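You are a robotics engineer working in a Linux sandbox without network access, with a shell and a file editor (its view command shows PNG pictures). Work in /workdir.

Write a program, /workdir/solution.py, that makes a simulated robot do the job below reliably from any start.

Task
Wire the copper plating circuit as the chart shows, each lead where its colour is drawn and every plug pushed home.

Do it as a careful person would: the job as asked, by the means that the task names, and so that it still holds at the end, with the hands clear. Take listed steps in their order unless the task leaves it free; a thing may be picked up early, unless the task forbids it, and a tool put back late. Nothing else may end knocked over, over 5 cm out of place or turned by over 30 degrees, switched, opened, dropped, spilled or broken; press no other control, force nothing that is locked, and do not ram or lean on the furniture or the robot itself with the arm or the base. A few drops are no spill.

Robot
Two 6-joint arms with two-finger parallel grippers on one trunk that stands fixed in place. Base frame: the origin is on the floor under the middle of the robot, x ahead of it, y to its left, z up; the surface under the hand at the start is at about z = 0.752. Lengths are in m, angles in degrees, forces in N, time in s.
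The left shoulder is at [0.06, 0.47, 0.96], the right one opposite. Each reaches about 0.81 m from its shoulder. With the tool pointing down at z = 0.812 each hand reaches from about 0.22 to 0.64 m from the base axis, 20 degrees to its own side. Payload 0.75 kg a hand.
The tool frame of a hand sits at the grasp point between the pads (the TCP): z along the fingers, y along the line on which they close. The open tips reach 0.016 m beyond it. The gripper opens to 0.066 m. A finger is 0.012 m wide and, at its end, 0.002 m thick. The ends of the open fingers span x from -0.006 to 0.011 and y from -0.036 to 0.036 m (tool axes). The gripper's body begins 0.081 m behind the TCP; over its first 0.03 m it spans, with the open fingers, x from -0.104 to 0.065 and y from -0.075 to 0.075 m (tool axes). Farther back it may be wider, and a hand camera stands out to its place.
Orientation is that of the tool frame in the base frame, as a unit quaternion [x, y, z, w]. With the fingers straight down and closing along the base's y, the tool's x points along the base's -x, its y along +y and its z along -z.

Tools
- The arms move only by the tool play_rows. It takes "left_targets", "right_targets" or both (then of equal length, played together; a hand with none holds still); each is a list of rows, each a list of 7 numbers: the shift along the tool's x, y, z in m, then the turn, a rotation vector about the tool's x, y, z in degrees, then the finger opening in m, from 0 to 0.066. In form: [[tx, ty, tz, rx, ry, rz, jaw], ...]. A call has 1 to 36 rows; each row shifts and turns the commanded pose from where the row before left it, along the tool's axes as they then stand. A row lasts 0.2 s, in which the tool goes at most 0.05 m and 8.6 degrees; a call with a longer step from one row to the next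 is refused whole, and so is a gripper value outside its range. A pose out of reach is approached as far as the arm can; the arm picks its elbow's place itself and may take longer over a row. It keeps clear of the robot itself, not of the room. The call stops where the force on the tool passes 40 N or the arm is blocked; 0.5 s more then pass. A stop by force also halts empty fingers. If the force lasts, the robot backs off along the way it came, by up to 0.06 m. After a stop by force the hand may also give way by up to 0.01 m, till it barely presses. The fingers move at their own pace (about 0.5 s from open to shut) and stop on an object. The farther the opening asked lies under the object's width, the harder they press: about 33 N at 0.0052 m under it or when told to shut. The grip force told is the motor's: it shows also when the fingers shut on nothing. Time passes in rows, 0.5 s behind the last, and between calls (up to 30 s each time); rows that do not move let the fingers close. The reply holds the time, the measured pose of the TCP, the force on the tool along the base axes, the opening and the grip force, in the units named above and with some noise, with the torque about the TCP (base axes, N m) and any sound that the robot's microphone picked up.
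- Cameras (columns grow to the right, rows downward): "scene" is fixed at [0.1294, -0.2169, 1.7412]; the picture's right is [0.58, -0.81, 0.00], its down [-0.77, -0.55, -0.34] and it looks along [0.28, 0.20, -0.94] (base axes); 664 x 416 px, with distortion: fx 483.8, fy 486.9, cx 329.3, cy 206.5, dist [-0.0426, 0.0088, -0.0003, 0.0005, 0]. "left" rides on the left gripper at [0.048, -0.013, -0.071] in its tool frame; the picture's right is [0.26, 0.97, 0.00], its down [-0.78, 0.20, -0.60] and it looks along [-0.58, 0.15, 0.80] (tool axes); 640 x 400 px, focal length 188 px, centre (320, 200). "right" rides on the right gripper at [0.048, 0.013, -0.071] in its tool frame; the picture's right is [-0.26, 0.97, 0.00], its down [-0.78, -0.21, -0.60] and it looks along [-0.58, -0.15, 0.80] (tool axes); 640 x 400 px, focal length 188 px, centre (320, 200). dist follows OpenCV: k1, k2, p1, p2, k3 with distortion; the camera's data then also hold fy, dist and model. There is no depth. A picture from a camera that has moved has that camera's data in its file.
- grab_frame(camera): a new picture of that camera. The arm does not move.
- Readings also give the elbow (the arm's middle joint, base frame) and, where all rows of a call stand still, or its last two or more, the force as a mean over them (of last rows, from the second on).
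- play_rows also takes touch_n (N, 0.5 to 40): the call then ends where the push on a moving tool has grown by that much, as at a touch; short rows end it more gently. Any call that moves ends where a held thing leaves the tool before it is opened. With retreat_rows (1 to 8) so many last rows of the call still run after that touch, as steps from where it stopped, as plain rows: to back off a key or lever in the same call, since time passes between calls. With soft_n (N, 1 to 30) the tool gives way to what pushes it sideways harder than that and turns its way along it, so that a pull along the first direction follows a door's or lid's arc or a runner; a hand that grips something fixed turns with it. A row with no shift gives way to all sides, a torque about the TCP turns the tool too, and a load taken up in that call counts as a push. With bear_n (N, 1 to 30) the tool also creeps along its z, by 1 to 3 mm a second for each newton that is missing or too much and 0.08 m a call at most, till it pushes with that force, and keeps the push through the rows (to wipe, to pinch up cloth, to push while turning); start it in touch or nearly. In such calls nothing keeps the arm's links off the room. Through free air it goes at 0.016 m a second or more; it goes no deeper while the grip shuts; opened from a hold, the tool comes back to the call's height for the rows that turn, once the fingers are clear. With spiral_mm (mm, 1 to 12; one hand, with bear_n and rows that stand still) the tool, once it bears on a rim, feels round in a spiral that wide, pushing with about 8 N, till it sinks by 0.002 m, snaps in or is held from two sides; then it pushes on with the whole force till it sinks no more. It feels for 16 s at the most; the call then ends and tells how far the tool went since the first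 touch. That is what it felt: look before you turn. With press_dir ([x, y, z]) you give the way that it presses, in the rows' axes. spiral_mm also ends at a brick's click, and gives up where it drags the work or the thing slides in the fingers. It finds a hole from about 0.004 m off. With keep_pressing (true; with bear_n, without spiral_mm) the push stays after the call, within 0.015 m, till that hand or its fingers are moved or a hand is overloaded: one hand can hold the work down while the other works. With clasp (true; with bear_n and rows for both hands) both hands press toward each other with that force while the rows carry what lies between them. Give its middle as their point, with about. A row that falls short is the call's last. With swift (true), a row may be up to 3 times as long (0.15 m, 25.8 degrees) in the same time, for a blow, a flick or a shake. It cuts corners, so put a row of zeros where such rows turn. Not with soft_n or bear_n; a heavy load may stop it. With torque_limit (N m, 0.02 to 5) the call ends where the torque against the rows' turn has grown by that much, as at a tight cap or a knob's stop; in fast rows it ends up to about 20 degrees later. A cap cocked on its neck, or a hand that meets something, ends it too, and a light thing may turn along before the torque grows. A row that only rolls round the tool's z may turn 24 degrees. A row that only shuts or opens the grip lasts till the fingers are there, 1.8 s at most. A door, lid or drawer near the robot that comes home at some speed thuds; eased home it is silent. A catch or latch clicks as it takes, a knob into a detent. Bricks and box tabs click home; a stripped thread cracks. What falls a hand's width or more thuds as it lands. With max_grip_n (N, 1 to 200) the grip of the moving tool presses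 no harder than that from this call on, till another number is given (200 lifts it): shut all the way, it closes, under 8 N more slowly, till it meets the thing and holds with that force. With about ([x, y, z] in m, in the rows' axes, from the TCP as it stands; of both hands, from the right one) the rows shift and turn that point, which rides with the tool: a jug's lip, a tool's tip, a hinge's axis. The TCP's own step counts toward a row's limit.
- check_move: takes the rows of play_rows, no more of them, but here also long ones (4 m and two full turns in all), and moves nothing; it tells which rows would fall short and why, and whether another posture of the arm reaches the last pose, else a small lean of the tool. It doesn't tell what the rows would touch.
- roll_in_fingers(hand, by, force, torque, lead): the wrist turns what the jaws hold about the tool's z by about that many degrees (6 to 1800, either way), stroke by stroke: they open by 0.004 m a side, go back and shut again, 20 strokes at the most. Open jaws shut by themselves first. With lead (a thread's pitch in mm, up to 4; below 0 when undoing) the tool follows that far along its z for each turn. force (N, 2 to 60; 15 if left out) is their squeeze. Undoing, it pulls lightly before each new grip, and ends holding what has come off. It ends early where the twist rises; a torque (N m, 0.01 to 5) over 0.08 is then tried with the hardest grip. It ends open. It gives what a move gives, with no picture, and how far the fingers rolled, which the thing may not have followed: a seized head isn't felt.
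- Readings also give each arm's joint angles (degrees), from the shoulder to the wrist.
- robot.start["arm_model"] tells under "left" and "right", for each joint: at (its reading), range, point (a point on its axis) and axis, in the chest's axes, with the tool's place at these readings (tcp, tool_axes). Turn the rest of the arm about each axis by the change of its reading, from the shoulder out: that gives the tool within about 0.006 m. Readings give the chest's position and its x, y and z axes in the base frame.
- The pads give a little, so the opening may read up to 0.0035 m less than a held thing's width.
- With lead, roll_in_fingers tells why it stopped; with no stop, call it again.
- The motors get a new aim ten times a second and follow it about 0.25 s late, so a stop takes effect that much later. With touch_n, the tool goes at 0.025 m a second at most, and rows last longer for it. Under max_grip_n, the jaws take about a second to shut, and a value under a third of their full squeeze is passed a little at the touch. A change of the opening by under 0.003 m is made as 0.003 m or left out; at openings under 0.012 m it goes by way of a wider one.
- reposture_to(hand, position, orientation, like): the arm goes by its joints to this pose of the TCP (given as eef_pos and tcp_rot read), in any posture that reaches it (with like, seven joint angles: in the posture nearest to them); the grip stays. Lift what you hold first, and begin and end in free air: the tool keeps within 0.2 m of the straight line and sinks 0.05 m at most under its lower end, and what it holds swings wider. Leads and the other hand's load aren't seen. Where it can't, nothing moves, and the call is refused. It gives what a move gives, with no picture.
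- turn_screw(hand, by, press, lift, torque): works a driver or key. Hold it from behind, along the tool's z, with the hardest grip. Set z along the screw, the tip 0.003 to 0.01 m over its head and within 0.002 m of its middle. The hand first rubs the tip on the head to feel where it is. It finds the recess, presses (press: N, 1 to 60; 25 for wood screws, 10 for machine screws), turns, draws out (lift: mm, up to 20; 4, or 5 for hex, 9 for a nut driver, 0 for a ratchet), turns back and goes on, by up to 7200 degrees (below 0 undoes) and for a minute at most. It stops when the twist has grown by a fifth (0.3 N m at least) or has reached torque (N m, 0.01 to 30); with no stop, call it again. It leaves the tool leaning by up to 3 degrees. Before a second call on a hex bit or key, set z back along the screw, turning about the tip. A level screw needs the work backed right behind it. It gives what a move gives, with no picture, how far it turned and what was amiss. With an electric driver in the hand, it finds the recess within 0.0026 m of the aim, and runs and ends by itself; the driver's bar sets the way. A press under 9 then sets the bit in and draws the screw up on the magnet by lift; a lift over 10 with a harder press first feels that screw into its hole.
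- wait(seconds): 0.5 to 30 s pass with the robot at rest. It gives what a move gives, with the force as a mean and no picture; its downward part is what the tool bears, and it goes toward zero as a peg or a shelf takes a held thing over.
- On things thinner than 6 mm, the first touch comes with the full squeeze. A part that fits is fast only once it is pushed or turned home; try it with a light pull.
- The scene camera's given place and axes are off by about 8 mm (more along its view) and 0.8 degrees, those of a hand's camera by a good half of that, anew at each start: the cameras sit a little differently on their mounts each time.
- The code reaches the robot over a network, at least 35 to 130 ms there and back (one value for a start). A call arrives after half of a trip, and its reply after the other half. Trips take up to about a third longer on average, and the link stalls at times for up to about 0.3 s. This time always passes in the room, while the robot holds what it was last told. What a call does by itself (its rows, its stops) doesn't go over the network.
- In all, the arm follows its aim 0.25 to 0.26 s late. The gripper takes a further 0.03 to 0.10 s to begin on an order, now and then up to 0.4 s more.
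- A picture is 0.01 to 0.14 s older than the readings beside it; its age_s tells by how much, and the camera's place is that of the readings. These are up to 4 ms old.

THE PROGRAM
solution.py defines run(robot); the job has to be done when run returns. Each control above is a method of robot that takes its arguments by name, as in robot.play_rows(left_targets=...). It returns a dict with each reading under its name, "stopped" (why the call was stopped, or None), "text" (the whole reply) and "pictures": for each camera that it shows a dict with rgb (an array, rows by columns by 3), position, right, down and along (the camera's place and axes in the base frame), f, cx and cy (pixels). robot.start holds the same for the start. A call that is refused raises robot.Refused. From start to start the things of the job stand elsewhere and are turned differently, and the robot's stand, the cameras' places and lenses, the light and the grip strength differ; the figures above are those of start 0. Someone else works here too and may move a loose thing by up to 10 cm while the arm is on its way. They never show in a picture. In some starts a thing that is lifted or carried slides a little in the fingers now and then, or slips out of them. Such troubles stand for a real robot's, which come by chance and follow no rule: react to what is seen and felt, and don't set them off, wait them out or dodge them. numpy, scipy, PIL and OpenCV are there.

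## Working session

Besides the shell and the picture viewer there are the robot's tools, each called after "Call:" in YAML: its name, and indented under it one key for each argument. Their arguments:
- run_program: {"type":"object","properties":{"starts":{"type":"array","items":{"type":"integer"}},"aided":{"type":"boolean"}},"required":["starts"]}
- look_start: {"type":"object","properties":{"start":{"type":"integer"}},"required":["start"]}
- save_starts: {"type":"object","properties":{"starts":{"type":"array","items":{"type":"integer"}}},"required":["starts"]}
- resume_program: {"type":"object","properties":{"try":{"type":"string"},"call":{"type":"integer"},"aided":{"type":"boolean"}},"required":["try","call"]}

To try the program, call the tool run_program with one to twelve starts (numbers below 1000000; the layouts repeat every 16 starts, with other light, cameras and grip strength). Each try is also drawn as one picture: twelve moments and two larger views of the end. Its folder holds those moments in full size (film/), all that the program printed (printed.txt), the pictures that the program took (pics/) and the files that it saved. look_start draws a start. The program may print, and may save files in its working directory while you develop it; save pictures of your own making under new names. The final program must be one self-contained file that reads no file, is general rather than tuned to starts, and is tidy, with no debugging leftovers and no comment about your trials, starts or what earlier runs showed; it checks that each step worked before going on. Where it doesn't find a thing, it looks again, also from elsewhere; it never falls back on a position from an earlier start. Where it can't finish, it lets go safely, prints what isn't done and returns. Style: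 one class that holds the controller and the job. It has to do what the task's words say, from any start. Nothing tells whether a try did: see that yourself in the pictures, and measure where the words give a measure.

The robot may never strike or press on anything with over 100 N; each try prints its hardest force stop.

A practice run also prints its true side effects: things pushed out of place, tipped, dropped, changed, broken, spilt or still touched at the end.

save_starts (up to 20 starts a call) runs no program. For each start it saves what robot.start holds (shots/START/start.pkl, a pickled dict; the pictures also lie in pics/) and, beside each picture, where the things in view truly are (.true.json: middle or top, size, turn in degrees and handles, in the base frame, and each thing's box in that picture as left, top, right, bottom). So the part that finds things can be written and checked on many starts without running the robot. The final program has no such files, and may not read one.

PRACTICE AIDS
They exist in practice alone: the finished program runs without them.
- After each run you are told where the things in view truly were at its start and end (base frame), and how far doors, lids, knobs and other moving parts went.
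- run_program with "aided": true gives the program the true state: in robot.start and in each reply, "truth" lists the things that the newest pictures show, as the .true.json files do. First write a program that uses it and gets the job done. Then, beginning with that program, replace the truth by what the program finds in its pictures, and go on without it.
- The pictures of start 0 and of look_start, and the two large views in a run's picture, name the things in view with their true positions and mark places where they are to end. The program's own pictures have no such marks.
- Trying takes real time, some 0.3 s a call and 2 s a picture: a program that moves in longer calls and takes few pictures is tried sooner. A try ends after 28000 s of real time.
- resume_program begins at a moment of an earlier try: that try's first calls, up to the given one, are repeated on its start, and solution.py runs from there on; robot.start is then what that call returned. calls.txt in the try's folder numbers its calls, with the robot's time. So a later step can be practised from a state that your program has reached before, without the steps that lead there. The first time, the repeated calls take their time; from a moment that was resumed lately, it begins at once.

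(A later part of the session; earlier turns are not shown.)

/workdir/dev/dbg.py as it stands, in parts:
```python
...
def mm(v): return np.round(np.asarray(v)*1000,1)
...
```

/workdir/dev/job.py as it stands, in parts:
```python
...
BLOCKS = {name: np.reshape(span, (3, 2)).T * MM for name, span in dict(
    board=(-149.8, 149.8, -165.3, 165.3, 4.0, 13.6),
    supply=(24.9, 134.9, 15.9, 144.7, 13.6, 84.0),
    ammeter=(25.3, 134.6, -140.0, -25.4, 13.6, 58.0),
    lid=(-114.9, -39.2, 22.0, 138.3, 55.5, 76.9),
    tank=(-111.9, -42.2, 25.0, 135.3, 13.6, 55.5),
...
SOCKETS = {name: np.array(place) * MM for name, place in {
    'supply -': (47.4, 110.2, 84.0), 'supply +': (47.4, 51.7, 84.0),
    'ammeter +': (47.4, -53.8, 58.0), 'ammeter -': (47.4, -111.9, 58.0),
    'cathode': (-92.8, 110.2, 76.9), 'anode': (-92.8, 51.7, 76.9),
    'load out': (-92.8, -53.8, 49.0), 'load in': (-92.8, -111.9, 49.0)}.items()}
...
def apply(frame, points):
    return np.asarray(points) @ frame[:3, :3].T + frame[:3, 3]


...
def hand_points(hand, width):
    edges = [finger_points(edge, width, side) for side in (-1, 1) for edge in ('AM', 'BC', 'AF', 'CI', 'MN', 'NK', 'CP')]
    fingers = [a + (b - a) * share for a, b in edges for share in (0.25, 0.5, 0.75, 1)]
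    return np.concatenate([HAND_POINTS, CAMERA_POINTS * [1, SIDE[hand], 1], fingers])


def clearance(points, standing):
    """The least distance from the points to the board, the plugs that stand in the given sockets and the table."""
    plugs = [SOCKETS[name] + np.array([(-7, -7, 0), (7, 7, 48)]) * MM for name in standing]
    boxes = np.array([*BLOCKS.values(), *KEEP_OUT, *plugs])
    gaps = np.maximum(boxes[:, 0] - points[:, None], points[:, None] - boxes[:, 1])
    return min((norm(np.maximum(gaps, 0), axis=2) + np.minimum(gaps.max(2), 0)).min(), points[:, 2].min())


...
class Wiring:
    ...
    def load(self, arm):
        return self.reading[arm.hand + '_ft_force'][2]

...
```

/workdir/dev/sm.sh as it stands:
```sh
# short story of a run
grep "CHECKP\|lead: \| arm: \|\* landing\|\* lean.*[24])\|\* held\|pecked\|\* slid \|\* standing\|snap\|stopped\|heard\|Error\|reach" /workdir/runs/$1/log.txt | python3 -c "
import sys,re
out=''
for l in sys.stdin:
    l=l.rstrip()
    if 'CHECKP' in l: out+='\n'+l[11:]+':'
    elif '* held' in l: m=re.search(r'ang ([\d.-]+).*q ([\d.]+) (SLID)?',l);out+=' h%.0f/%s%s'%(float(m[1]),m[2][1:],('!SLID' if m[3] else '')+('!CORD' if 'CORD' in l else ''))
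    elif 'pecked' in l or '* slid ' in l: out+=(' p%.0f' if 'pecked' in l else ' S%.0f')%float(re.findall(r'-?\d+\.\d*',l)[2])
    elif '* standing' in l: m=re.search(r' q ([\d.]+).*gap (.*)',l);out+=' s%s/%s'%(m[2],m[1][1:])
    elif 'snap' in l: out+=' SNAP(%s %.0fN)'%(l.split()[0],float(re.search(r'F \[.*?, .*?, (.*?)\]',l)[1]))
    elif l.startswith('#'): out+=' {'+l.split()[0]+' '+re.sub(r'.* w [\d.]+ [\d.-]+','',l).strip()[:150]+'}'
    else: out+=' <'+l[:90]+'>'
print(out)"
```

```bash
cd /workdir; python3 - <<'E'
import sys; sys.path.insert(0,'/workdir/dev')
from dbg import *
np.set_printoptions(precision=1,suppress=True,linewidth=200)
H={h['n']:h for h in pickle.load(open('runs/039_start191/hist.pkl','rb'))}
for n in (355,356,357):
    T=H[n]['tool'];P=hand_points('right',0.023)
    print(n,'clear',clearance(apply(T,P),set(SOCKETS)-{'supply -','cathode'})*1e3)
    for name in ('ammeter','load','board'):
        lo,hi=BLOCKS[name]
        for c in ((lo[0],lo[1],hi[2]),(hi[0],lo[1],hi[2])):
            print('  ',name,mm(c),'in tool',mm(apply(inv(T),c)))
    print('  F tool',T[:3,:3].T@H[n]['r']['right_ft_force'],'M tool',T[:3,:3].T@H[n]['r']['right_wrist_torque'])
    print('  plug top', mm(apply(inv(T),SOCKETS['ammeter -']+[0,0,.04])))
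E
grep -n "lean\|seen" runs/039_start191/log.txt | sed -n 1,60p | grep -n "black\|lean" | head -20
```

```text
355 clear 10.836229001258213
   ammeter [  25.3 -140.    58. ] in tool [-113.5    6.5 -108.5]
   ammeter [ 134.6 -140.    58. ] in tool [-184.6  -62.5 -154.7]
   load [-114.4 -140.6   49. ] in tool [-27.1  94.1 -41.7]
   load [ -39.7 -140.6   49. ] in tool [-75.7  47.  -73.3]
   board [-149.8 -165.3   13.6] in tool [-10.1  97.2  11.4]
   board [ 149.8 -165.3   13.6] in tool [-205.   -91.9 -115.2]
  F tool [-0.5 -0.2 -1.3] M tool [-0.1  0.2 -0. ]
  plug top [-121.1   14.5 -161. ]
356 clear 8.263365339515481
   ammeter [  25.3 -140.    58. ] in tool [-110.8    6.8 -113.5]
   ammeter [ 134.6 -140.    58. ] in tool [-181.8  -62.5 -159.5]
   load [-114.4 -140.6   49. ] in tool [-24.8  94.9 -46.9]
   load [ -39.7 -140.6   49. ] in tool [-73.2  47.6 -78.4]
   board [-149.8 -165.3   13.6] in tool [-7.8 98.2  6.2]
   board [ 149.8 -165.3   13.6] in tool [-202.2  -91.7 -119.9]
  F tool [10.6 -0.4 -3.4] M tool [-0.1 -1.1  0. ]
  plug top [-118.5   14.6 -166. ]
357 clear 8.064786013272126
   ammeter [  25.3 -140.    58. ] in tool [-110.5    6.6 -113.5]
   ammeter [ 134.6 -140.    58. ] in tool [-181.3  -63.3 -158.7]
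   load [-114.4 -140.6   49. ] in tool [-24.5  95.5 -47.8]
   load [ -39.7 -140.6   49. ] in tool [-72.9  47.7 -78.8]
   board [-149.8 -165.3   13.6] in tool [-7.5 99.3  5.2]
   board [ 149.8 -165.3   13.6] in tool [-201.5  -92.3 -118.8]
  F tool [39.  -0.8 -4.2] M tool [-0.2 -4.3 -0.1]
  plug top [-118.2   13.9 -166. ]
3:17:  * lean (61, 0)
4:22:  * lean (61, 0)
5:35:  * expected red [15.4 -0.  17.4] ang 60.3 lean 0.0 q 0.00
6:39:  * held red [15.7  0.1 17.3] ang 59.9 lean 0.2 q 0.58  0.58 0.58 
7:50:  * expected red [14.9 -0.  22.2] ang 53.1 lean 0.0 q 0.00
8:54:  * held red [14.7  0.7 22.2] ang 52.7 lean 1.8 q 0.64  0.64 0.65 
9:62:  * held red [15.8 -0.2 20. ] ang 56.2 lean 0.3 q 0.57  0.57 0.57 
10:66:  * held red [15.8 -0.3 19.8] ang 56.4 lean 0.2 q 0.60  0.60 0.59 
11:70:  * held red [15.9 -0.3 19.4] ang 56.3 lean 0.2 q 0.59  0.59 0.54 
12:85:  * held red [15.3 -0.3 20.1] ang 55.2 lean -0.1 q 0.51  0.51 0.52 
13:102:  * held red [15.2 -0.2 20.6] ang 55.1 lean 0.1 q 0.51  0.51 0.53 
15:131:  * lean (77, 0)
16:136:  * lean (77, 0)
17:150:  * expected red [19.3 -0.  17.6] ang 77.2 lean 0.0 q 0.00
18:154:  * held red [20.3 -0.  15.6] ang 78.0 lean 0.3 q 0.68  0.68 0.68 
19:165:  * expected red [15.6  0.  22.8] ang 52.6 lean 0.0 q 0.00
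20:169:  * held red [18.1 -0.7 25.3] ang 51.5 lean -1.4 q 0.67  0.67 0.67 
21:173:  * held red [18.8  0.1 24.7] ang 55.7 lean 0.4 q 0.62  0.62 0.62 
22:177:  * held red [18.8 -0.1 24.5] ang 56.4 lean 0.1 q 0.62  0.62 0.60 
23:181:  * held red [18.7 -0.1 24.7] ang 56.8 lean 0.1 q 0.62  0.62 0.62 
```

```bash
cd /workdir; python3 - <<'E'
import sys; sys.path.insert(0,'/workdir/dev')
from dbg import *
import glob
for r in sorted(glob.glob('/workdir/runs/03[349]*')):
    try:H=pickle.load(open(r+'/hist.pkl','rb'))
    except: continue
    F=np.array([(norm(h['r'][h['hand']+'_ft_force']),h['n']) for h in H])
    print(r[-12:],F[np.argsort(-F[:,0])[:4]].round(0).tolist())
E
for s in 188 193 194; do sh dev/sm.sh 039_start$s; done
```

```text
033_start168 [[34.0, 474.0], [33.0, 475.0], [29.0, 171.0], [28.0, 468.0]]
033_start169 [[17.0, 569.0], [17.0, 568.0], [17.0, 570.0], [15.0, 296.0]]
033_start170 [[25.0, 260.0], [22.0, 173.0], [21.0, 252.0], [21.0, 258.0]]
033_start171 [[29.0, 149.0], [24.0, 60.0], [24.0, 150.0], [24.0, 62.0]]
034_start179 [[23.0, 177.0], [22.0, 67.0], [19.0, 178.0], [19.0, 176.0]]
034_start180 [[27.0, 49.0], [26.0, 141.0], [24.0, 48.0], [22.0, 139.0]]
034_start182 [[33.0, 412.0], [32.0, 406.0], [30.0, 407.0], [30.0, 411.0]]
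034_start183 [[24.0, 605.0], [20.0, 603.0], [20.0, 604.0], [19.0, 600.0]]
039_start188 [[25.0, 535.0], [25.0, 447.0], [22.0, 448.0], [20.0, 533.0]]
039_start189 [[21.0, 260.0], [20.0, 421.0], [19.0, 196.0], [18.0, 261.0]]
039_start190 [[21.0, 95.0], [21.0, 421.0], [21.0, 94.0], [19.0, 90.0]]
039_start191 [[39.0, 357.0], [26.0, 191.0], [24.0, 192.0], [22.0, 445.0]]
039_start192 [[29.0, 52.0], [28.0, 51.0], [27.0, 49.0], [27.0, 47.0]]
039_start193 [[22.0, 254.0], [22.0, 81.0], [21.0, 22.0], [21.0, 82.0]]
039_start194 [[32.0, 595.0], [31.0, 601.0], [29.0, 597.0], [28.0, 331.0]]
039_start197 [[19.0, 178.0], [18.0, 247.0], [18.0, 84.0], [18.0, 39.0]]

red 6: h54/.56 <  * landing [-70. 240.   0.]> h55/.41 h55/.42 h55/.47 p-4 s8.0/.61
red 41: s8.6/.67 s7.5/.67 h53/.49 h53/.54 h53/.57 h54/.60 p-7 SNAP(#67 10N) s0.8/.64
red 71: h71/.63 h54/.61!SLID <red lead: the fingers did not get the plug>
red 103: h66/.57 h57/.58 h55/.55 h55/.52 h57/.51 p-10 SNAP(#145 16N) s0.4/.56
yellow 149: h54/.61 h54/.59 h55/.57 h55/.59 p-5 SNAP(#182 13N) s0.7/.65
yellow 186: h54/.64 h54/.58 h54/.62 h54/.65 p-5 SNAP(#213 19N) s1.2/.64
blue 217: h53/.47 h54/.45 h54/.49 h54/.49 p-4 s7.8/.53
blue 251: s8.9/.49 s6.9/.53 h54/.47 h53/.44 h53/.40 h51/.46 p-7 SNAP(#277 17N) s1.8/.45
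blue 281: h63/.58 h63/.44 h64/.43 h64/.45 p-6 SNAP(#314 14N) s0.6/.54
black 318: h65/.66 h67/.63 h67/.65 h68/.63 p0 h69/.61 p1 h70/.57 p-4 h70/.53 p1 h71/.57 p1 h71/.58 <black lead: the grip on the plug does not suit supply ->
black 411: h58/.59 h60/.65 h60/.65 h61/.67 p-6 SNAP(#448 16N) s1.0/.83
black 452: h80/.58 h69/.55!SLID <black lead: the fingers did not get the plug>
black 484: h68/.63 h55/.65 h57/.68 h59/.68 h59/.69 p0 h58/.56 p-5 SNAP(#536 9N) s0.2/.66

red 6: h66/.59 h54/.60 <  * landing [-70. 240.   0.]> h54/.47 h54/.50 h54/.52 p-5 s8.6/.67
red 49: s8.9/.66 s8.2/.67 h48/.44 h47/.39 h47/.43 h47/.48 p-5 SNAP(#82 20N) s0.6/.52
red 86: h77/.65 h64/.57!SLID h86/.42!SLID h52/.11 <red lead: the plug is not to be seen in the fingers>
red 131: h72/.62 h62/.54!SLID h60/.54 h56/.57 h53/.63 p-5 s8.1/.69
red 171: s9.4/.66 s8.5/.64 SNAP(#183 11N) s1.8/.59
yellow 187: h54/.62 <  * landing [ -70. -250.    0.]> h57/.48 h58/.49 h58/.47 p-5 SNAP(#220 19N) s0.5/.65
yellow 224: h52/.57 h56/.47 h56/.44 h57/.48 p-6 SNAP(#254 22N) s0.9/.56
blue 258: h53/.52 <  * landing [-70. 250.   0.]> h54/.46 h56/.45 h58/.49 p-5 SNAP(#293 15N) s0.6/.49
blue 297: h88/.54!SLID h68/.46!SLID h69/.47!SLID h71/.44!SLID <blue lead: no grip on the plug suits its socket>
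blue 342: h75/.53 h67/.47!SLID h66/.49!SLID h59/.56!SLID <blue lead: no grip on the plug suits its socket>
blue 386: h75/.58 h52/.56 h51/.51!CORD h50/.50 h49/.51 p-5 SNAP(#425 14N) s0.7/.52
black 429: h55/.71 <  * landing [ -70. -250.    0.]> h56/.65 h58/.64 h63/.67 p-5 SNAP(#463 14N) s0.3/.79
black 467: h67/.65 h53/.65 h52/.64 h51/.65 h51/.63 p-5 SNAP(#505 16N) s-1.7/.64

red 6: h54/.68 <  * landing [-70. 240.   0.]> h55/.60 h55/.62 h54/.61 p-5 SNAP(#50 20N) s0.7/.64
red 54: h54/.51!SLID h54/.55 h58/.51 h59/.53 p-5 SNAP(#84 14N) s1.0/.68
yellow 88: h70/.67 h70/.53!SLID h57/.67!SLID h62/.59!SLID <  * landing [ -70. -230.    0.]> h59/.61 h56/.64 h55/.65 p1 h56/.57 p0 h58/.51 p-1 h58/.51 p-1 h56/.45 p-3 h38/.48!SLID h39/.45 h38/.52 h35/.51 p-1 h36/.49 p-2 h34/.46 p-2 h34/.45 p-5 s-1.7/.07
yellow 256: s-3.0/.12 s-0.5/.04 <yellow lead: the plug is no longer in ammeter ->
yellow 261: h53/.54 <  * landing [ -70. -230.    0.]> h53/.50 h53/.52 h53/.53 p-5 SNAP(#293 13N) s0.7/.67
yellow 297: h49/.49 h49/.49 h48/.48 h47/.44 p-6 SNAP(#331 27N) s-0.1/.42
blue 335: h54/.59 <  * landing [-70. 250.   0.]> h54/.56 h54/.55 h54/.51 p-5 SNAP(#369 14N) s1.2/.49
blue 373: h77/.61 h52/.59 h53/.56 h52/.53 h52/.49 p-5 SNAP(#412 14N) s1.4/.61
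black 416: h54/.72 h55/.70 h54/.66 h54/.63 p-7 s10.3/.83
black 450: s8.9/.58 s10.5/.63 h52/.71 h53/.61 h52/.64 h52/.67!CORD h51/.63 h51/.63 h51/.62!CORD h51/.64 h50/.59!CORD h50/.60!CORD h53/.58 h53/.60!CORD h53/.58!CORD p-4 SNAP(#498 16N) s0.6/.57
black 502: h84/.69 h54/.74!SLID <black lead: the fingers did not get the plug>
black 535: h53/.71 h53/.64 h53/.64 h53/.63 p-6 SNAP(#567 14N) s1.3/.77
yellow 576: s1.9/.39 s2.9/.34 s0.7/.44
```

```bash
cd /workdir; show(){ awk -v a="CHECKPOINT $2" -v b="CHECKPOINT $3" '$0~a{p=1} $0~b{p=0} p' runs/$1/log.txt | cut -c1-220; }; show 039_start188 "red 71" "red 103" | sed -n 18,70p; echo; show 039_start194 "black 502" "black 535" | sed -n 20,70p
```

```text
#80 left 2 t 120.3 at [-34.9 239.6  24.9] lag [-0.1 -0.9  0.1 -0.2  0.1  0.2] F [-4.2, 3.7, 1.7] w 0.023 0.1   
#81 left 2 t 121.3 at [-35.4 240.6  18.5] lag [-0.1 -0.9  0.1 -0.6  0.3  0. ] F [-5.9, 4.0, 3.6] w 0.023 0.3   
#82 look 21 left False None
       truth red [-44.5 247.    7. ] yaw 150 tilt 90 ; tool pitch 20.6 
  * hover red [-54.2 253.4   7.2] yaw -30.9 pitch -0.6 q 0.61 sh 1.00 like 0.92 red [-54.2 253.4   7.1] yaw -30.8 pitch -0.2 q 0.61 sh 1.00 like 0.92
  * aside [1.5]
#83 left 4 t 123.1 at [-34.8 240.4  18.5] lag [-0.1 -0.7 -0.2 -0.5  0.4  0.1] F [-8.1, 6.8, 4.6] w 0.0121 33.1 {'max_grip_n': 200}  
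  * expected red [17.4  0.  18.6] ang 68.9 lean 0.0 q 0.00
#84 left 4 t 124.5 at [-35.2 240.9  79.2] lag [-0.1  1.5  0.8 -0.4 -0.3  0.2] F [-0.2, -0.5, -3.9] w 0.0121 33.5   
#85 look 22 left True q 0.52 n 105 s 0.3 [ 0.2  0.4 -0.8] [ 0.  -0.1  0. ]
       truth red [-44.5 246.   67. ] yaw 150 tilt 90 ; tool pitch 20.5 held centre [-44.7 246.6  68.8]
  * held red [17.7 -0.2 17.6] ang 70.6 lean -0.1 q 0.63  0.63 0.62 
#86 left 9 t 127.6 at [-19.3 316.4  70.2] lag [-0.1  1.5 -0.3 -0.3  0.3  0.6] F [7.4, -3.7, -1.9] w 0.0121 32.9   
#87 left 6 t 129.4 at [-20.7 317.   18.2] lag [-0.1 -0.9  0.3 -0.7  0.3  0.6] F [-4.1, 0.8, 3.1] w 0.0121 33.0   
#88 left 4 t 131.3 at [-19.5 316.5  17.7] lag [-0.1 -0.8  0.2 -0.7  0.1  0.5] F [-3.5, 3.2, 1.2] w 0.022 0.8 {'max_grip_n': 200}  
#89 left 5 t 133.7 at [-17.7 315.6  14.9] lag [-0.2 -0.5  0.2 -0.7  0.1  0.4] F [-5.7, 2.3, 2.3] w 0.0216 0.2   
#90 look 23 left False None
       truth red [-20.5 314.    7. ] yaw 170 tilt 90 ; tool pitch 37.9 
  * hover red [-39.6 309.7   6.4] yaw 16.8 pitch -0.0 q 0.04 sh 0.95 like 0.06 red [-31.6 316.4   6.9] yaw -10.3 pitch -0.0 q 0.68 sh 0.63 like 0.61
  * aside [5.5]
#91 left 4 t 135.5 at [-17.2 315.9  14.7] lag [-0.2 -0.4  0.  -0.7  0.2  0.4] F [-3.4, 2.5, 2.8] w 0.0123 30.6 {'max_grip_n': 200}  
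  * expected red [ 5.2  0.  14.1] ang 52.5 lean 0.0 q 0.00
#92 left 4 t 136.8 at [-17.1 317.5  74.9] lag [-0.   1.7 -0.2 -0.4 -0.1  0.6] F [5.8, -3.0, -2.8] w 0.0123 29.8   
#93 look 24 left True q 0.44 n 66 s 0.2 [-0.1 -0.4 -0.1] [-0.1 -0.1  0.1]
       truth red [-14.5 318.   67. ] yaw 195 tilt 90 ; tool pitch 37.8 held centre [-18.4 316.6  67. ]
  * held red [ 1.6  0.1 11.2] ang 54.4 lean 4.0 q 0.61 SLID 0.29 0.61 
#94 left 4 t 138.9 at [-33.1 311.2  66.4] lag [ 0.2  1.5 -0.1 -0.5 -0.   0.5] F [7.2, -3.6, -2.3] w 0.0123 30.0   
#95 left 6 t 140.7 at [-33.5 312.9  15.9] lag [ 0.1 -1.   0.7 -0.6  0.2  0.7] F [-4.3, 2.4, 3.2] w 0.0123 30.5   
#96 left 4 t 146.9 at [-32.6 312.2  14.4] lag [ 0.1 -0.6  0.1 -0.4  0.3  0.4] F [-1.2, 0.7, 2.2] w 0.0214 0.4 {'max_grip_n': 200}  
#97 left 3 t 148.1 at [-17.7 318.7  15.4] lag [-0.2 -0.9  0.8 -0.6 -0.2  0.2] F [-8.1, 3.8, 2.0] w 0.0214 0.4   
#98 look 25 left False None
       truth red [ -7.5 315.    7. ] yaw 163 tilt 90 ; tool pitch 37.3 
  * hover red [-42.1 309.9   6.4] yaw 16.8 pitch -0.0 q 0.09 sh 1.00 like 0.10 red [-18.6 318.    6.1] yaw -16.7 pitch -0.5 q 0.68 sh 0.46 like 0.64
  * aside [-0.3]
#99 left 4 t 149.8 at [-17.  318.5  15.4] lag [-0.1 -0.7  0.6 -0.7 -0.1  0.4] F [3.6, -1.1, 6.3] w 0.0097 33.2 {'max_grip_n': 200}  
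red lead: the fingers did not get the plug
#100 left 2 t 150.9 at [-17.2 317.6  15.5] lag [-0.   0.6 -0.  -0.3  0.   0.3] F [6.9, -2.3, -1.4] w 0.0097 32.5   
#101 left 4 t 152.5 at [-17.2 317.5  15.6] lag [ 0.   0.6 -0.  -0.3  0.   0.2] F [0.9, -1.2, -0.3] w 0.0277 0.1 {'max_grip_n': 200}  
#102 left 4 t 153.8 at [  3.1 324.6  53.6] lag [-0.   1.9  0.2 -0.7  0.   0.3] F [-2.3, 0.4, -3.4] w 0.0277 0.1   
#103 left 3 t 155.2 at [  3.4 325.1  95. ] lag [ 0.   1.7  0.5 -0.3 -0.1  0.1] F [-1.2, 0.7, -3.8] w 0.0277 0.1   

#513 right 2 t 649.3 at [ -24.1 -214.    18.9] lag [ 0.1 -1.1  0.1  0.5 -0.3  0.2] F [1.1, 1.3, 1.7] w 0.0231 0.1   
#514 look 114 right True q 0.44 n 71 s 1.8 [ 0.6  1.  -1.4] [-0.1  0.1  0.1]
       truth bla [ -29.5 -225.     9. ] yaw 238 tilt 80 ; tool pitch 4.1 
  * hover black [ -33.1 -233.2    7.4] yaw 67.3 pitch -0.2 q 0.65 sh 1.00 like 0.78 black [ -34.3 -235.9    7.2] yaw 66.9 pitch -0.4 q 0.60 sh 1.00 like 0.94
  * aside [0.3]
#515 right 4 t 651.5 at [ -24.9 -214.6   18.2] lag [ 0.1 -0.9  0.1  0.5  0.   0.1] F [-2.3, -1.5, 5.1] w 0.0122 32.7 {'max_grip_n': 200}  
  * expected black [20.7  0.  13.8] ang 85.6 lean -0.0 q 0.00
#516 right 4 t 652.9 at [ -25.2 -213.7   78.3] lag [ 0.1  1.8  0.4  0.2 -0.2  0.2] F [-0.3, 0.0, -3.1] w 0.0122 32.8   
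#517 look 115 right True q 0.36 n 209 s 1.8 [ 1.2  0.9 -0.9] [0.  0.1 0.2]
       truth bla [ -29.5 -225.    69. ] yaw 238 tilt 80 ; tool pitch 4.4 held centre [ -30.1 -222.1   67.3]
  * held black [24.3  0.1 11. ] ang 84.5 lean 0.3 q 0.69  0.69 0.70 
#518 right 20 t 658.5 at [ -19.4 -240.5   66.3] lag [ 0.3 -0.9 -0.3  0.2  0.2  0. ] F [0.2, 0.6, 2.1] w 0.0122 33.5   
#519 right 6 t 660.3 at [ -20.3 -243.2   17.5] lag [ 0.2 -1.3 -0.1  0.6  0.8 -0.2] F [-3.8, -2.4, 9.6] w 0.0122 33.3   
#520 right 4 t 666.5 at [ -19.2 -243.5   14.1] lag [ 0.1 -1.   0.1  0.7 -0.1 -0.5] F [-0.2, 0.1, 10.2] w 0.0212 0.2 {'max_grip_n': 200}  
#521 right 7 t 668.4 at [ -20.3 -241.2   14. ] lag [ 0.3 -1.1  1.1  0.3 -0.6  0. ] F [-8.3, -2.1, 2.0] w 0.0212 0.4   
#522 look 116 right False None
       truth bla [ -37.5 -235.     7. ] yaw 181 tilt 90 ; tool pitch 37.3 
  * hover black [ -39.1 -230.2    6.6] yaw -30.0 pitch 0.0 q 0.09 sh 1.00 like 0.27 black [ -51.  -235.7    6.1] yaw 1.0 pitch -0.2 q 0.62 sh 0.75 like 0.77
  * aside [-10.7]
#523 right 4 t 670.5 at [ -20.  -240.9   14.2] lag [ 0.1 -0.8  0.7  0.6 -0.2 -0.4] F [-7.4, -2.7, 2.8] w 0.0124 31.6 {'max_grip_n': 200}  
  * expected black [18.6 -0.  24. ] ang 52.5 lean -0.0 q 0.00
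#524 right 4 t 671.9 at [ -21.2 -241.6   73.5] lag [ 0.1  1.7  0.1  0.5 -0.3 -0.5] F [8.9, 3.2, -2.3] w 0.0122 31.6   
#525 look 117 right True q 0.39 n 154 s 0.1 [0.1 0.  0. ] [0.  0.  0.1]
       truth bla [ -43.5 -229.    67. ] yaw 154 tilt 90 ; tool pitch 37.7 held centre [ -36.6 -232.5   65.8]
  * held black [25.2 -1.9 29.5] ang 54.1 lean -3.9 q 0.74 SLID 0.35 0.74 
#526 right 3 t 674.0 at [  -8.7 -249.5   64.3] lag [ 0.1 -0.9  1.1  0.7 -0.3 -0.8] F [-6.7, -1.6, 1.7] w 0.0122 31.8   
#527 right 6 t 675.8 at [  -6.7 -249.5   15.8] lag [ 0.  -1.1  1.1  0.6 -0.3  0.2] F [-6.5, -2.1, 2.0] w 0.0122 31.5   
#528 right 4 t 677.2 at [  -5.4 -249.    14.9] lag [ 0.1 -0.6  0.2  0.5  0.2  0.1] F [-7.3, -1.0, 2.0] w 0.0212 0.1 {'max_grip_n': 200}  
#529 right 2 t 678.3 at [ -17.7 -243.1   15.8] lag [-0.3 -0.8 -0.2  0.8 -0.3  0.1] F [2.3, 0.2, 2.5] w 0.0212 0.2   
#530 look 118 right False None
       truth bla [ -37.5 -238.     7. ] yaw 189 tilt 90 ; tool pitch 37.1 
  * hover black [ -38.6 -229.8    6.1] yaw -31.5 pitch 0.0 q 0.09 sh 1.00 like 0.42
  * aside [0.]
#531 right 4 t 680.5 at [ -18.8 -243.4   15.9] lag [-0.3 -0.8 -0.   0.7 -0.1  0. ] F [3.7, 0.7, 6.9] w 0.0113 32.8 {'max_grip_n': 200}  
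black lead: the fingers did not get the plug
#532 right 2 t 681.5 at [ -18.7 -241.5   18. ] lag [ 0.1  0.4 -0.   0.4  0.1 -0.1] F [3.9, 1.0, -0.7] w 0.0046 33.0   
#533 right 4 t 683.0 at [ -18.7 -241.3   18. ] lag [ 0.1  0.4 -0.   0.4  0.1 -0.1] F [0.2, -1.0, -1.1] w 0.0275 0.1 {'max_grip_n': 200}  
#534 right 4 t 684.5 at [  -1.8 -251.9   54. ] lag [ 0.2  2.1  0.4  0.5  0.  -0.3] F [-1.1, -0.4, -3.1] w 0.0275 0.0   
#535 right 3 t 685.8 at [  -1.5 -252.6   95.6] lag [ 0.1  1.9  0.4  0.1 -0.  -0.3] F [0.4, -0.2, -3.2] w 0.0275 0.1   
```

```bash
cd /workdir; show(){ awk -v a="CHECKPOINT $2" -v b="CHECKPOINT $3" '$0~a{p=1} $0~b{p=0} p' runs/$1/log.txt | cut -c1-200; }; show 039_start194 "yellow 88" "yellow 256" | grep -v "press" | sed -n '/landing/,$p' | grep "look\|peck\|held\|sighted\|truth" | head -70; cat dev/mont.py dev/t57.py
```

```text
#131 look 31 right True q 0.47 n 130 s 2.3 [-3.4  0.3  1.7] [-0.2 -0.5 -0.8]
       truth yel [  49.5 -112.   127. ] yaw 0 tilt 6 ; tool pitch 61.3 held centre [  48.2 -114.8  129. ]
  * held yellow [25.6 -1.  28.8] ang 59.3 lean -2.3 q 0.61  0.61 0.63 
#133 look 32 right True q 0.43 n 170 s 0.5 [-0.8  0.4  0.2] [ 0.1 -0.1  0.2]
       truth red [ 46.5 -52.   70. ] yaw -25 tilt 0 | yel [  49.5 -109.   106. ] yaw 1 tilt 4 ; tool pitch 59.4 held centre [  47.1 -111.7  107.5]
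  * held yellow [25.1 -1.2 30.7] ang 56.0 lean -2.2 q 0.64  0.64 0.64 
#135 look 33 right True q 0.44 n 207 s 0.2 [-0.6  0.4 -0.1] [0.  0.  0.1]
       truth red [ 46.5 -52.   70. ] yaw -25 tilt 0 | yel [  49.5 -109.    99. ] yaw 1 tilt 0 ; tool pitch 56.0 held centre [  47.9 -112.    99.3]
  * held yellow [25.3 -1.  29.4] ang 54.7 lean -2.5 q 0.65  0.65 0.61 
  * sighted False [-1.  -0.   0.1]
  * peck [-1. -0.  0.] [0.5 0.3 1. ] lag [-0.  -0.7  0.2  0.2  0.1  0.1] F [-4.4, -4.6, 3.3] 0.012
  * pecked [-2.3  0.2  0.9]
#145 look 34 right True q 0.41 n 225 s 0.1 [ 0.   0.1 -0.1] [0.  0.1 0. ]
       truth red [ 46.5 -52.   70. ] yaw -25 tilt 0 | yel [  49.5 -108.    87. ] yaw 1 tilt 2 ; tool pitch 53.5 held centre [  45.6 -110.9   87.5]
  * held yellow [24.5 -0.7 30.5] ang 55.7 lean -1.3 q 0.57  0.57 0.58 
  * sighted False [-1.  -0.5  0.2]
  * peck [-1.  -0.8  0. ] [0.4 0.5 0.7] lag [-0.1 -0.7 -0.1  0.2  0.1 -0.1] F [-0.6, -0.3, 2.1] 0.012
  * pecked [-3.7 -0.   0. ]
#157 look 35 right True q 0.39 n 229 s 0.0 [0.  0.1 0.2] [ 0.  0. -0.]
       truth red [ 46.5 -52.   70. ] yaw -25 tilt 0 | yel [  47.5 -109.    86. ] yaw 0 tilt 8 ; tool pitch 54.7 held centre [  44.3 -111.3   86.6]
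  * held yellow [23.4 -0.4 30.5] ang 57.7 lean -0.1 q 0.51  0.51 0.50 
  * sighted False [-1.1 -0.3  0.3]
  * peck [-0.5 -0.8  0. ] [-0.6  0.2  0.6] lag [-0.1 -0.8 -0.3  0.5 -0.4 -0.7] F [-1.4, -1.3, 3.7] 0.012
  * pecked [-2.9 -0.7 -0.7]
#169 look 36 right True q 0.39 n 219 s 0.4 [-0.4  0.2  0.2] [ 0.   0.  -0.2]
       truth red [ 46.5 -52.   70. ] yaw -25 tilt 0 | yel [  48.5 -110.    86. ] yaw -1 tilt 16 ; tool pitch 57.2 held centre [  44.8 -112.3   85.8]
  * held yellow [22.3 -0.8 29.9] ang 57.5 lean -0.9 q 0.51  0.51 0.51 
  * sighted False [-1.  -0.1  0.5]
  * peck [-0.5 -0.3  0. ] [-0.   0.1  0.7] lag [ 0.  -0.7 -0.3  0.3  0.1 -0.4] F [-1.0, -0.2, 1.2] 0.012
  * pecked [-2.4  0.4 -0.6]
#180 look 37 right True q 0.42 n 214 s 0.3 [-0.1  0.1  0. ] [ 0.1  0.1 -0.1]
       truth red [ 46.5 -52.   70. ] yaw -25 tilt 0 | yel [  50.5 -109.    85. ] yaw -1 tilt 20 ; tool pitch 56.5 held centre [  45.5 -111.3   85.9]
  * held yellow [21.6 -0.7 32. ] ang 55.5 lean -0.4 q 0.45  0.45 0.49 
  * sighted False [-0.9 -0.4  0.5]
  * peck [-0.5 -0.8  0. ] [-0.8  1.4 -0.7] lag [-0.1 -0.6  0.2  0.4 -0.2 -0.2] F [-3.3, -4.8, 1.8] 0.012
  * pecked [-2.5  1.4 -3. ]
#192 look 38 right True q 0.39 n 234 s 0.1 [-0.1  0.1  0.1] [ 0.   0.1 -0.1]
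       truth red [ 46.5 -52.   70. ] yaw -25 tilt 0 | yel [  49.5 -107.    84. ] yaw -1 tilt 24 ; tool pitch 54.4 held centre [  45.5 -109.8   83.5]
  * held yellow [18.  -1.1 34.6] ang 38.3 lean -2.3 q 0.48 SLID 0.40 0.48 
#195 look 39 right True q 0.57 n 229 s 1.7 [1.1 0.6 1.2] [-0.2  0.1 -0.2]
       truth yel [  51.5 -110.   130. ] yaw -1 tilt 9 ; tool pitch 38.4 held centre [  48.5 -111.8  131.7]
  * held yellow [16.  -1.6 36.5] ang 38.6 lean -2.7 q 0.45  0.45 0.49 
#197 look 40 right True q 0.52 n 264 s 1.9 [1.2 0.4 1. ] [-0.1  0.2 -0.2]
       truth red [ 46.5 -52.   70. ] yaw -25 tilt 0 | yel [  50.5 -109.   109. ] yaw -1 tilt 10 ; tool pitch 38.5 held centre [  50.1 -111.3  109.7]
  * held yellow [14.7 -1.6 38.9] ang 37.5 lean -1.9 q 0.52  0.52 0.57 
#199 look 41 right True q 0.51 n 274 s 1.9 [0.7 0.6 1. ] [-0.   0.1 -0.3]
       truth red [ 46.5 -52.   70. ] yaw -25 tilt 0 | yel [  44.5 -109.    95. ] yaw -1 tilt 9 ; tool pitch 37.3 held centre [  47.  -111.3   95.1]
  * held yellow [14.8 -1.8 38.3] ang 35.2 lean -2.9 q 0.51  0.51 0.45 
  * sighted False [-1.8 -0.5  0.4]
  * peck [-1.8 -0.5  0. ] [-0.4 -0.9 -0.8] lag [ 0.  -0.5 -0.1  0.1  0.2  0.1] F [-3.5, -4.2, 2.1] 0.0122
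  * pecked [-2.2 -1.3 -1.3]
#212 look 42 right True q 0.48 n 260 s 1.2 [0.8 0.5 0.8] [-0.   0.1 -0.2]
       truth red [ 46.5 -52.   70. ] yaw -25 tilt 0 | yel [  45.5 -110.    86. ] yaw -1 tilt 8 ; tool pitch 35.3 held centre [  46.3 -112.4   85.7]
  * held yellow [14.6 -1.4 37.6] ang 35.9 lean -1.8 q 0.49  0.49 0.50 
  * sighted False [-1.6 -0.5  0.5]
  * peck [-1.2 -0.5  0. ] [ 0.2 -0.3 -0.3] lag [-0.1  0.1 -0.   0.1 -0.2  0. ] F [-0.2, 0.0, 0.7] 0.0122
  * pecked [-5.1 -1.5 -1.5]
#225 look 43 right True q 0.47 n 261 s 1.5 [0.8 0.7 0.8] [-0.   0.1 -0.2]
       truth red [ 46.5 -52.   70. ] yaw -25 tilt 0 | yel [  44.5 -110.    86. ] yaw -1 tilt 12 ; tool pitch 34.5 held centre [  44.2 -112.7   85.6]
  * held yellow [12.4 -1.2 38.6] ang 34.3 lean -0.8 q 0.46  0.46 0.44 
  * sighted False [-1.7 -0.6  0.4]
  * peck [-0.7 -0.5  0. ] [0.3 0.5 1.5] lag [-0.1 -0.6 -0.   0.1  0.3 -0. ] F [-1.9, -2.2, 1.9] 0.0122
  * pecked [ 0.3  1.7 -2.4]
#238 look 44 right True q 0.47 n 255 s 0.9 [0.7 0.8 0.5] [ 0.   0.1 -0.1]
       truth red [ 46.5 -52.   70. ] yaw -25 tilt 0 | yel [  47.5 -107.    86. ] yaw -1 tilt 16 ; tool pitch 34.8 held centre [  48.3 -109.5   84.8]
  * held yellow [11.3 -1.1 40.1] ang 33.7 lean -0.4 q 0.45  0.45 0.47 
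  * sighted False [-1.4 -0.8  0.3]
  * peck [-0.6 -0.6  0. ] [-1.1 -2.2 -2.7] lag [ 0.1 -0.5 -0.2  0.5  0.6 -0.2] F [-3.1, -3.0, 0.8] 0.0122
  * pecked [ 0.3 -2.7 -4.6]
#256 look 45 right True q 0.54 n 311 s 0.8 [0.8 0.8 0.1] [-0.   0.1 -0.1]
import sys,pickle; sys.path.insert(0,'/workdir/dev')
from dbg import *
V=pickle.load(open(sys.argv[1]+'/views.pkl','rb'));idx=eval(sys.argv[2]);crop=eval(sys.argv[3]) if len(sys.argv)>3 else (0,0,640,400,1,3)
x0,y0,x1,y1,k,n=crop
ims=[]
for i in idx:
    im=cv2.resize(V[i]['pic']['rgb'][y0:y1,x0:x1],None,fx=k,fy=k,interpolation=cv2.INTER_CUBIC);cv2.putText(im,str(i),(5,22),0,.7,(255,0,255),2);ims.append(im)
while len(ims)%n: ims.append(ims[0]*0)
cv2.imwrite('/workdir/view/a.png',np.vstack([np.hstack(ims[i:i+n]) for i in range(0,len(ims),n)])[:,:,::-1])
import sys; sys.path.insert(0,'/workdir/dev')
from dbg import *
ims=[]
for run,idx in eval(sys.argv[1]):
  V=pickle.load(open('runs/%s/views.pkl'%run,'rb'))
  for i in idx:
    d=V[i];v=restore(d);f=V[i+1]['held']['frame'] if V[i+1]['held'] else d['held']['frame'];tip=apply(v.tool@f,[PIN,0,0]);S=min(SOCKETS.values(),key=lambda p:norm(p-tip));p=find_rings(v,S)
    x,y=np.int32(project(v,v.camera,S));K=4
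    im=cv2.resize(np.pad(d['pic']['rgb'],((40,40),(40,40),(0,0)))[y+25:y+85,x+14:x+67],None,fx=K,fy=K,interpolation=cv2.INTER_CUBIC)
    for P,col in((tip,(255,0,255)),(p,(0,255,0))): cv2.circle(im,tuple(np.int32((project(v,v.camera,P)-[x-26,y-15]+.5)*K)),1,col,-1)
    cv2.putText(im,str(i),(3,230),0,.5,(255,0,255),1);ims.append(im)
while len(ims)%6: ims.append(0*ims[0])
cv2.imwrite('view/a.png',np.vstack([np.hstack(ims[k:k+6]) for k in range(0,len(ims),6)])[...,::-1])
```

```bash
cd /workdir; show(){ awk -v a="CHECKPOINT $2" -v b="CHECKPOINT $3" '$0~a{p=1} $0~b{p=0} p' runs/$1/log.txt | cut -c1-200; }; show 039_start194 "yellow 88" "yellow 256" | sed -n '1,/landing/p' | grep "look\|held\|hover\|truth\|aside\|expected\|lean" | tail -34; echo; show 039_start193 "blue 297" "blue 342" | grep "look\|held\|hover\|truth\|aside\|expected\|lean"| tail -38
```

```text
       truth yel [  -2.5 -211.     7. ] yaw 22 tilt 90 | yel [  13.5 -252.     7. ] yaw 22 tilt 90 ; tool pitch 21.0 
  * hover yellow [ -14.8 -215.5    5.1] yaw 22.1 pitch -0.1 q 0.75 sh 1.00 like 1.00 yellow [ -14.8 -215.4    5.5] yaw 22.1 pitch -0.1 q 0.75 sh 1.00 like 1.00
#99 look 23 right False None
       truth yel [  -2.5 -211.     7. ] yaw 22 tilt 90 | yel [  13.5 -252.     7. ] yaw 22 tilt 90 ; tool pitch 21.2 
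  * hover yellow [ -14.9 -215.2    4.3] yaw 22.2 pitch 0.1 q 0.62 sh 1.00 like 0.92 yellow [ -14.9 -215.1    4.7] yaw 22.2 pitch 0.1 q 0.63 sh 0.99 like 0.92
  * aside [-1.4]
  * expected yellow [18.4 -0.  13.1] ang 68.7 lean 0.0 q 0.00
#102 look 24 right True q 0.31 n 153 s 0.3 [-0.3 -0.3 -0.9] [ 0. -0. -0.]
       truth yel [  -2.5 -212.    65. ] yaw 23 tilt 92 | yel [  13.5 -252.     7. ] yaw 22 tilt 90 ; tool pitch 21.6 held centre [  -3.9 -212.    63.6]
  * held yellow [18.1 -0.3 13.9] ang 69.7 lean -1.3 q 0.67  0.67 0.65 
#107 look 25 right True q 0.52 n 69 s 0.1 [ 0.5 -0.1 -0.5] [ 0.   0.1 -0. ]
       truth yel [ -34.5 -217.     7. ] yaw -6 tilt 90 | yel [   4.5 -261.     7. ] yaw 9 tilt 90 | bla [ -71.5 -274.     7. ] yaw 2 tilt 90 ; tool pitch 37.4 
  * hover yellow [ -40.1 -210.1    6.5] yaw -38.9 pitch 0.0 q 0.02 sh 0.83 like 0.11 yellow [ -50.7 -214.4    5.9] yaw -6.7 pitch -0.4 q 0.39 sh 0.87 like 0.78
  * aside [-12.6]
  * expected yellow [18.2 -0.  25.1] ang 52.3 lean -0.0 q 0.00
#110 look 26 right True q 0.42 n 174 s 0.4 [ 0.3  0.5 -0.1] [-0.  -0.1  0.2]
       truth yel [ -38.5 -208.    65. ] yaw -37 tilt 91 | yel [   4.5 -261.     7. ] yaw 9 tilt 90 ; tool pitch 38.0 held centre [ -33.1 -211.9   64.8]
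  * held yellow [25.4 -0.8 25.1] ang 70.1 lean -1.1 q 0.53 SLID 0.45 0.53 
#115 look 27 right True q 0.55 n 69 s 0.1 [ 0.2 -0.3 -0.4] [-0.  0. -0.]
       truth yel [ -35.5 -216.     7. ] yaw -5 tilt 90 | yel [   4.5 -261.     7. ] yaw 9 tilt 90 | bla [ -71.5 -274.     7. ] yaw 2 tilt 90 ; tool pitch 37.4 
  * hover yellow [ -39.6 -209.5    6.5] yaw -40.2 pitch -0.0 q 0.02 sh 0.86 like 0.08 yellow [ -48.9 -214.7    4.7] yaw -4.9 pitch -0.1 q 0.66 sh 0.73 like 0.72
  * aside [-11.6]
  * expected yellow [16.8 -0.  25. ] ang 52.6 lean -0.0 q 0.00
#118 look 28 right True q 0.42 n 169 s 0.2 [0.1 0.4 0. ] [-0.  -0.   0.1]
       truth yel [ -37.5 -206.    66. ] yaw -41 tilt 92 | yel [   4.5 -261.     7. ] yaw 9 tilt 90 ; tool pitch 37.5 held centre [ -31.4 -212.6   62.5]
  * held yellow [25.9  0.3 29.1] ang 57.0 lean 0.9 q 0.67 SLID 0.34 0.67 
#123 look 29 right True q 0.55 n 72 s 0.0 [ 0.2 -0.1 -0.3] [-0.  0. -0.]
       truth yel [ -34.5 -217.     7. ] yaw -1 tilt 90 | yel [   4.5 -261.     7. ] yaw 9 tilt 90 | bla [ -72.5 -274.     7. ] yaw 2 tilt 90 ; tool pitch 37.2 
  * hover yellow [ -41.2 -208.5    6.6] yaw -39.5 pitch 0.0 q 0.03 sh 0.83 like 0.22 yellow [ -47.7 -216.5    5.9] yaw -1.3 pitch -0.0 q 0.67 sh 0.71 like 0.73
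  * aside [-12.5]
  * expected yellow [15.4 -0.  24.4] ang 53.3 lean -0.0 q 0.00
#126 look 30 right True q 0.43 n 174 s 0.2 [0.4 0.3 0.1] [ 0.  -0.1  0.1]
       truth yel [ -41.5 -207.    66. ] yaw -37 tilt 92 | yel [   4.5 -261.     7. ] yaw 9 tilt 90 ; tool pitch 38.0 held centre [ -33.1 -214.2   64. ]
  * held yellow [24.5 -1.2 29. ] ang 61.5 lean -2.0 q 0.59 SLID 0.25 0.59 

       truth blu [ 65.5 229.    8. ] yaw 130 tilt 85 ; tool pitch 3.2 
  * hover blue [ 59.3 235.8   7.1] yaw -45.3 pitch -0.1 q 0.66 sh 1.00 like 1.00 blue [ 59.3 235.8   7.2] yaw -45.2 pitch -0.0 q 0.66 sh 1.00 like 1.00
  * lean (93, 0)
#303 look 74 left False None
       truth blu [ 65.5 229.    8. ] yaw 130 tilt 85 ; tool pitch 3.0 
  * hover blue [ 59.9 234.9   7.8] yaw -45.1 pitch -0.1 q 0.62 sh 1.00 like 0.97 blue [ 60.  234.9   7.6] yaw -45.1 pitch -0.2 q 0.62 sh 1.00 like 0.97
#308 look 75 left False None
       truth blu [ 65.5 229.    8. ] yaw 130 tilt 85 ; tool pitch 2.7 
  * hover blue [ 60.  235.    7.6] yaw -44.8 pitch -0.2 q 0.43 sh 1.00 like 0.89 blue [ 58.6 236.3   7.4] yaw -44.3 pitch 0.1 q 0.44 sh 1.00 like 0.86
  * aside [-0.2]
  * expected blue [17.4 -0.   9.5] ang 92.5 lean -0.0 q 0.00
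#311 look 76 left False None
       truth blu [ 67.5 230.   65. ] yaw 132 tilt 86 ; tool pitch 2.7 held centre [ 70.4 227.6  65.7]
  * held blue [20.8 -0.4  7.6] ang 88.4 lean -0.5 q 0.54 SLID 0.41 0.54 
#316 look 77 left False None
       truth blu [ 40.5 256.    7. ] yaw 211 tilt 90 ; tool pitch 37.4 
  * hover blue [ 40.9 251.9   6.5] yaw 58.1 pitch 0.0 q 0.02 sh 0.93 like 0.18 blue [ 29.7 249.3   7.3] yaw 30.9 pitch 0.2 q 0.54 sh 0.80 like 0.73
  * aside [10.]
  * expected blue [18.8  0.  23.2] ang 52.9 lean 0.0 q 0.00
#319 look 78 left True q 0.51 n 111 s 0.3 [ 0.3 -0.3  0.5] [-0.  -0.   0.1]
       truth blu [ 36.5 251.   63. ] yaw 238 tilt 91 ; tool pitch 38.0 held centre [ 40.6 256.4  62.3]
  * held blue [27.8  0.9 21.8] ang 67.6 lean 1.2 q 0.46 SLID 0.28 0.46 
#324 look 79 left False None
       truth blu [ 37.5 255.    7. ] yaw 209 tilt 90 ; tool pitch 37.3 
  * hover blue [ 39.6 248.7   6.4] yaw 56.0 pitch -0.0 q 0.06 sh 1.00 like 0.19 blue [ 26.1 248.5   6.8] yaw 29.0 pitch 0.1 q 0.59 sh 0.92 like 0.66
  * aside [12.7]
  * expected blue [21.6  0.  25.6] ang 52.8 lean 0.0 q 0.00
#327 look 80 left True q 0.51 n 114 s 0.2 [ 0.3 -0.2  0.4] [-0.   0.   0.1]
       truth blu [ 39.5 246.   65. ] yaw 236 tilt 91 ; tool pitch 37.6 held centre [ 43.6 251.   64.9]
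  * held blue [30.1  2.  25. ] ang 69.0 lean 3.2 q 0.47 SLID 0.30 0.47 
#332 look 81 left False None
       truth blu [ 34.5 254.    7. ] yaw 209 tilt 90 ; tool pitch 37.3 
  * hover blue [ 40.5 249.7   6.5] yaw 59.8 pitch 0.0 q 0.05 sh 1.00 like 0.10 blue [ 23.6 247.    6.8] yaw 29.0 pitch 0.1 q 0.61 sh 0.92 like 0.64
  * aside [12.9]
  * expected blue [22.1  0.  25.9] ang 53.0 lean 0.0 q 0.00
#335 look 82 left True q 0.52 n 114 s 0.1 [ 0.2 -0.1  0.3] [-0.   0.   0.1]
       truth blu [ 37.5 246.   65. ] yaw 236 tilt 91 ; tool pitch 37.5 held centre [ 41.8 250.6  65.1]
  * held blue [29.8  2.1 27.4] ang 71.1 lean 2.1 q 0.44 SLID 0.34 0.44 
```

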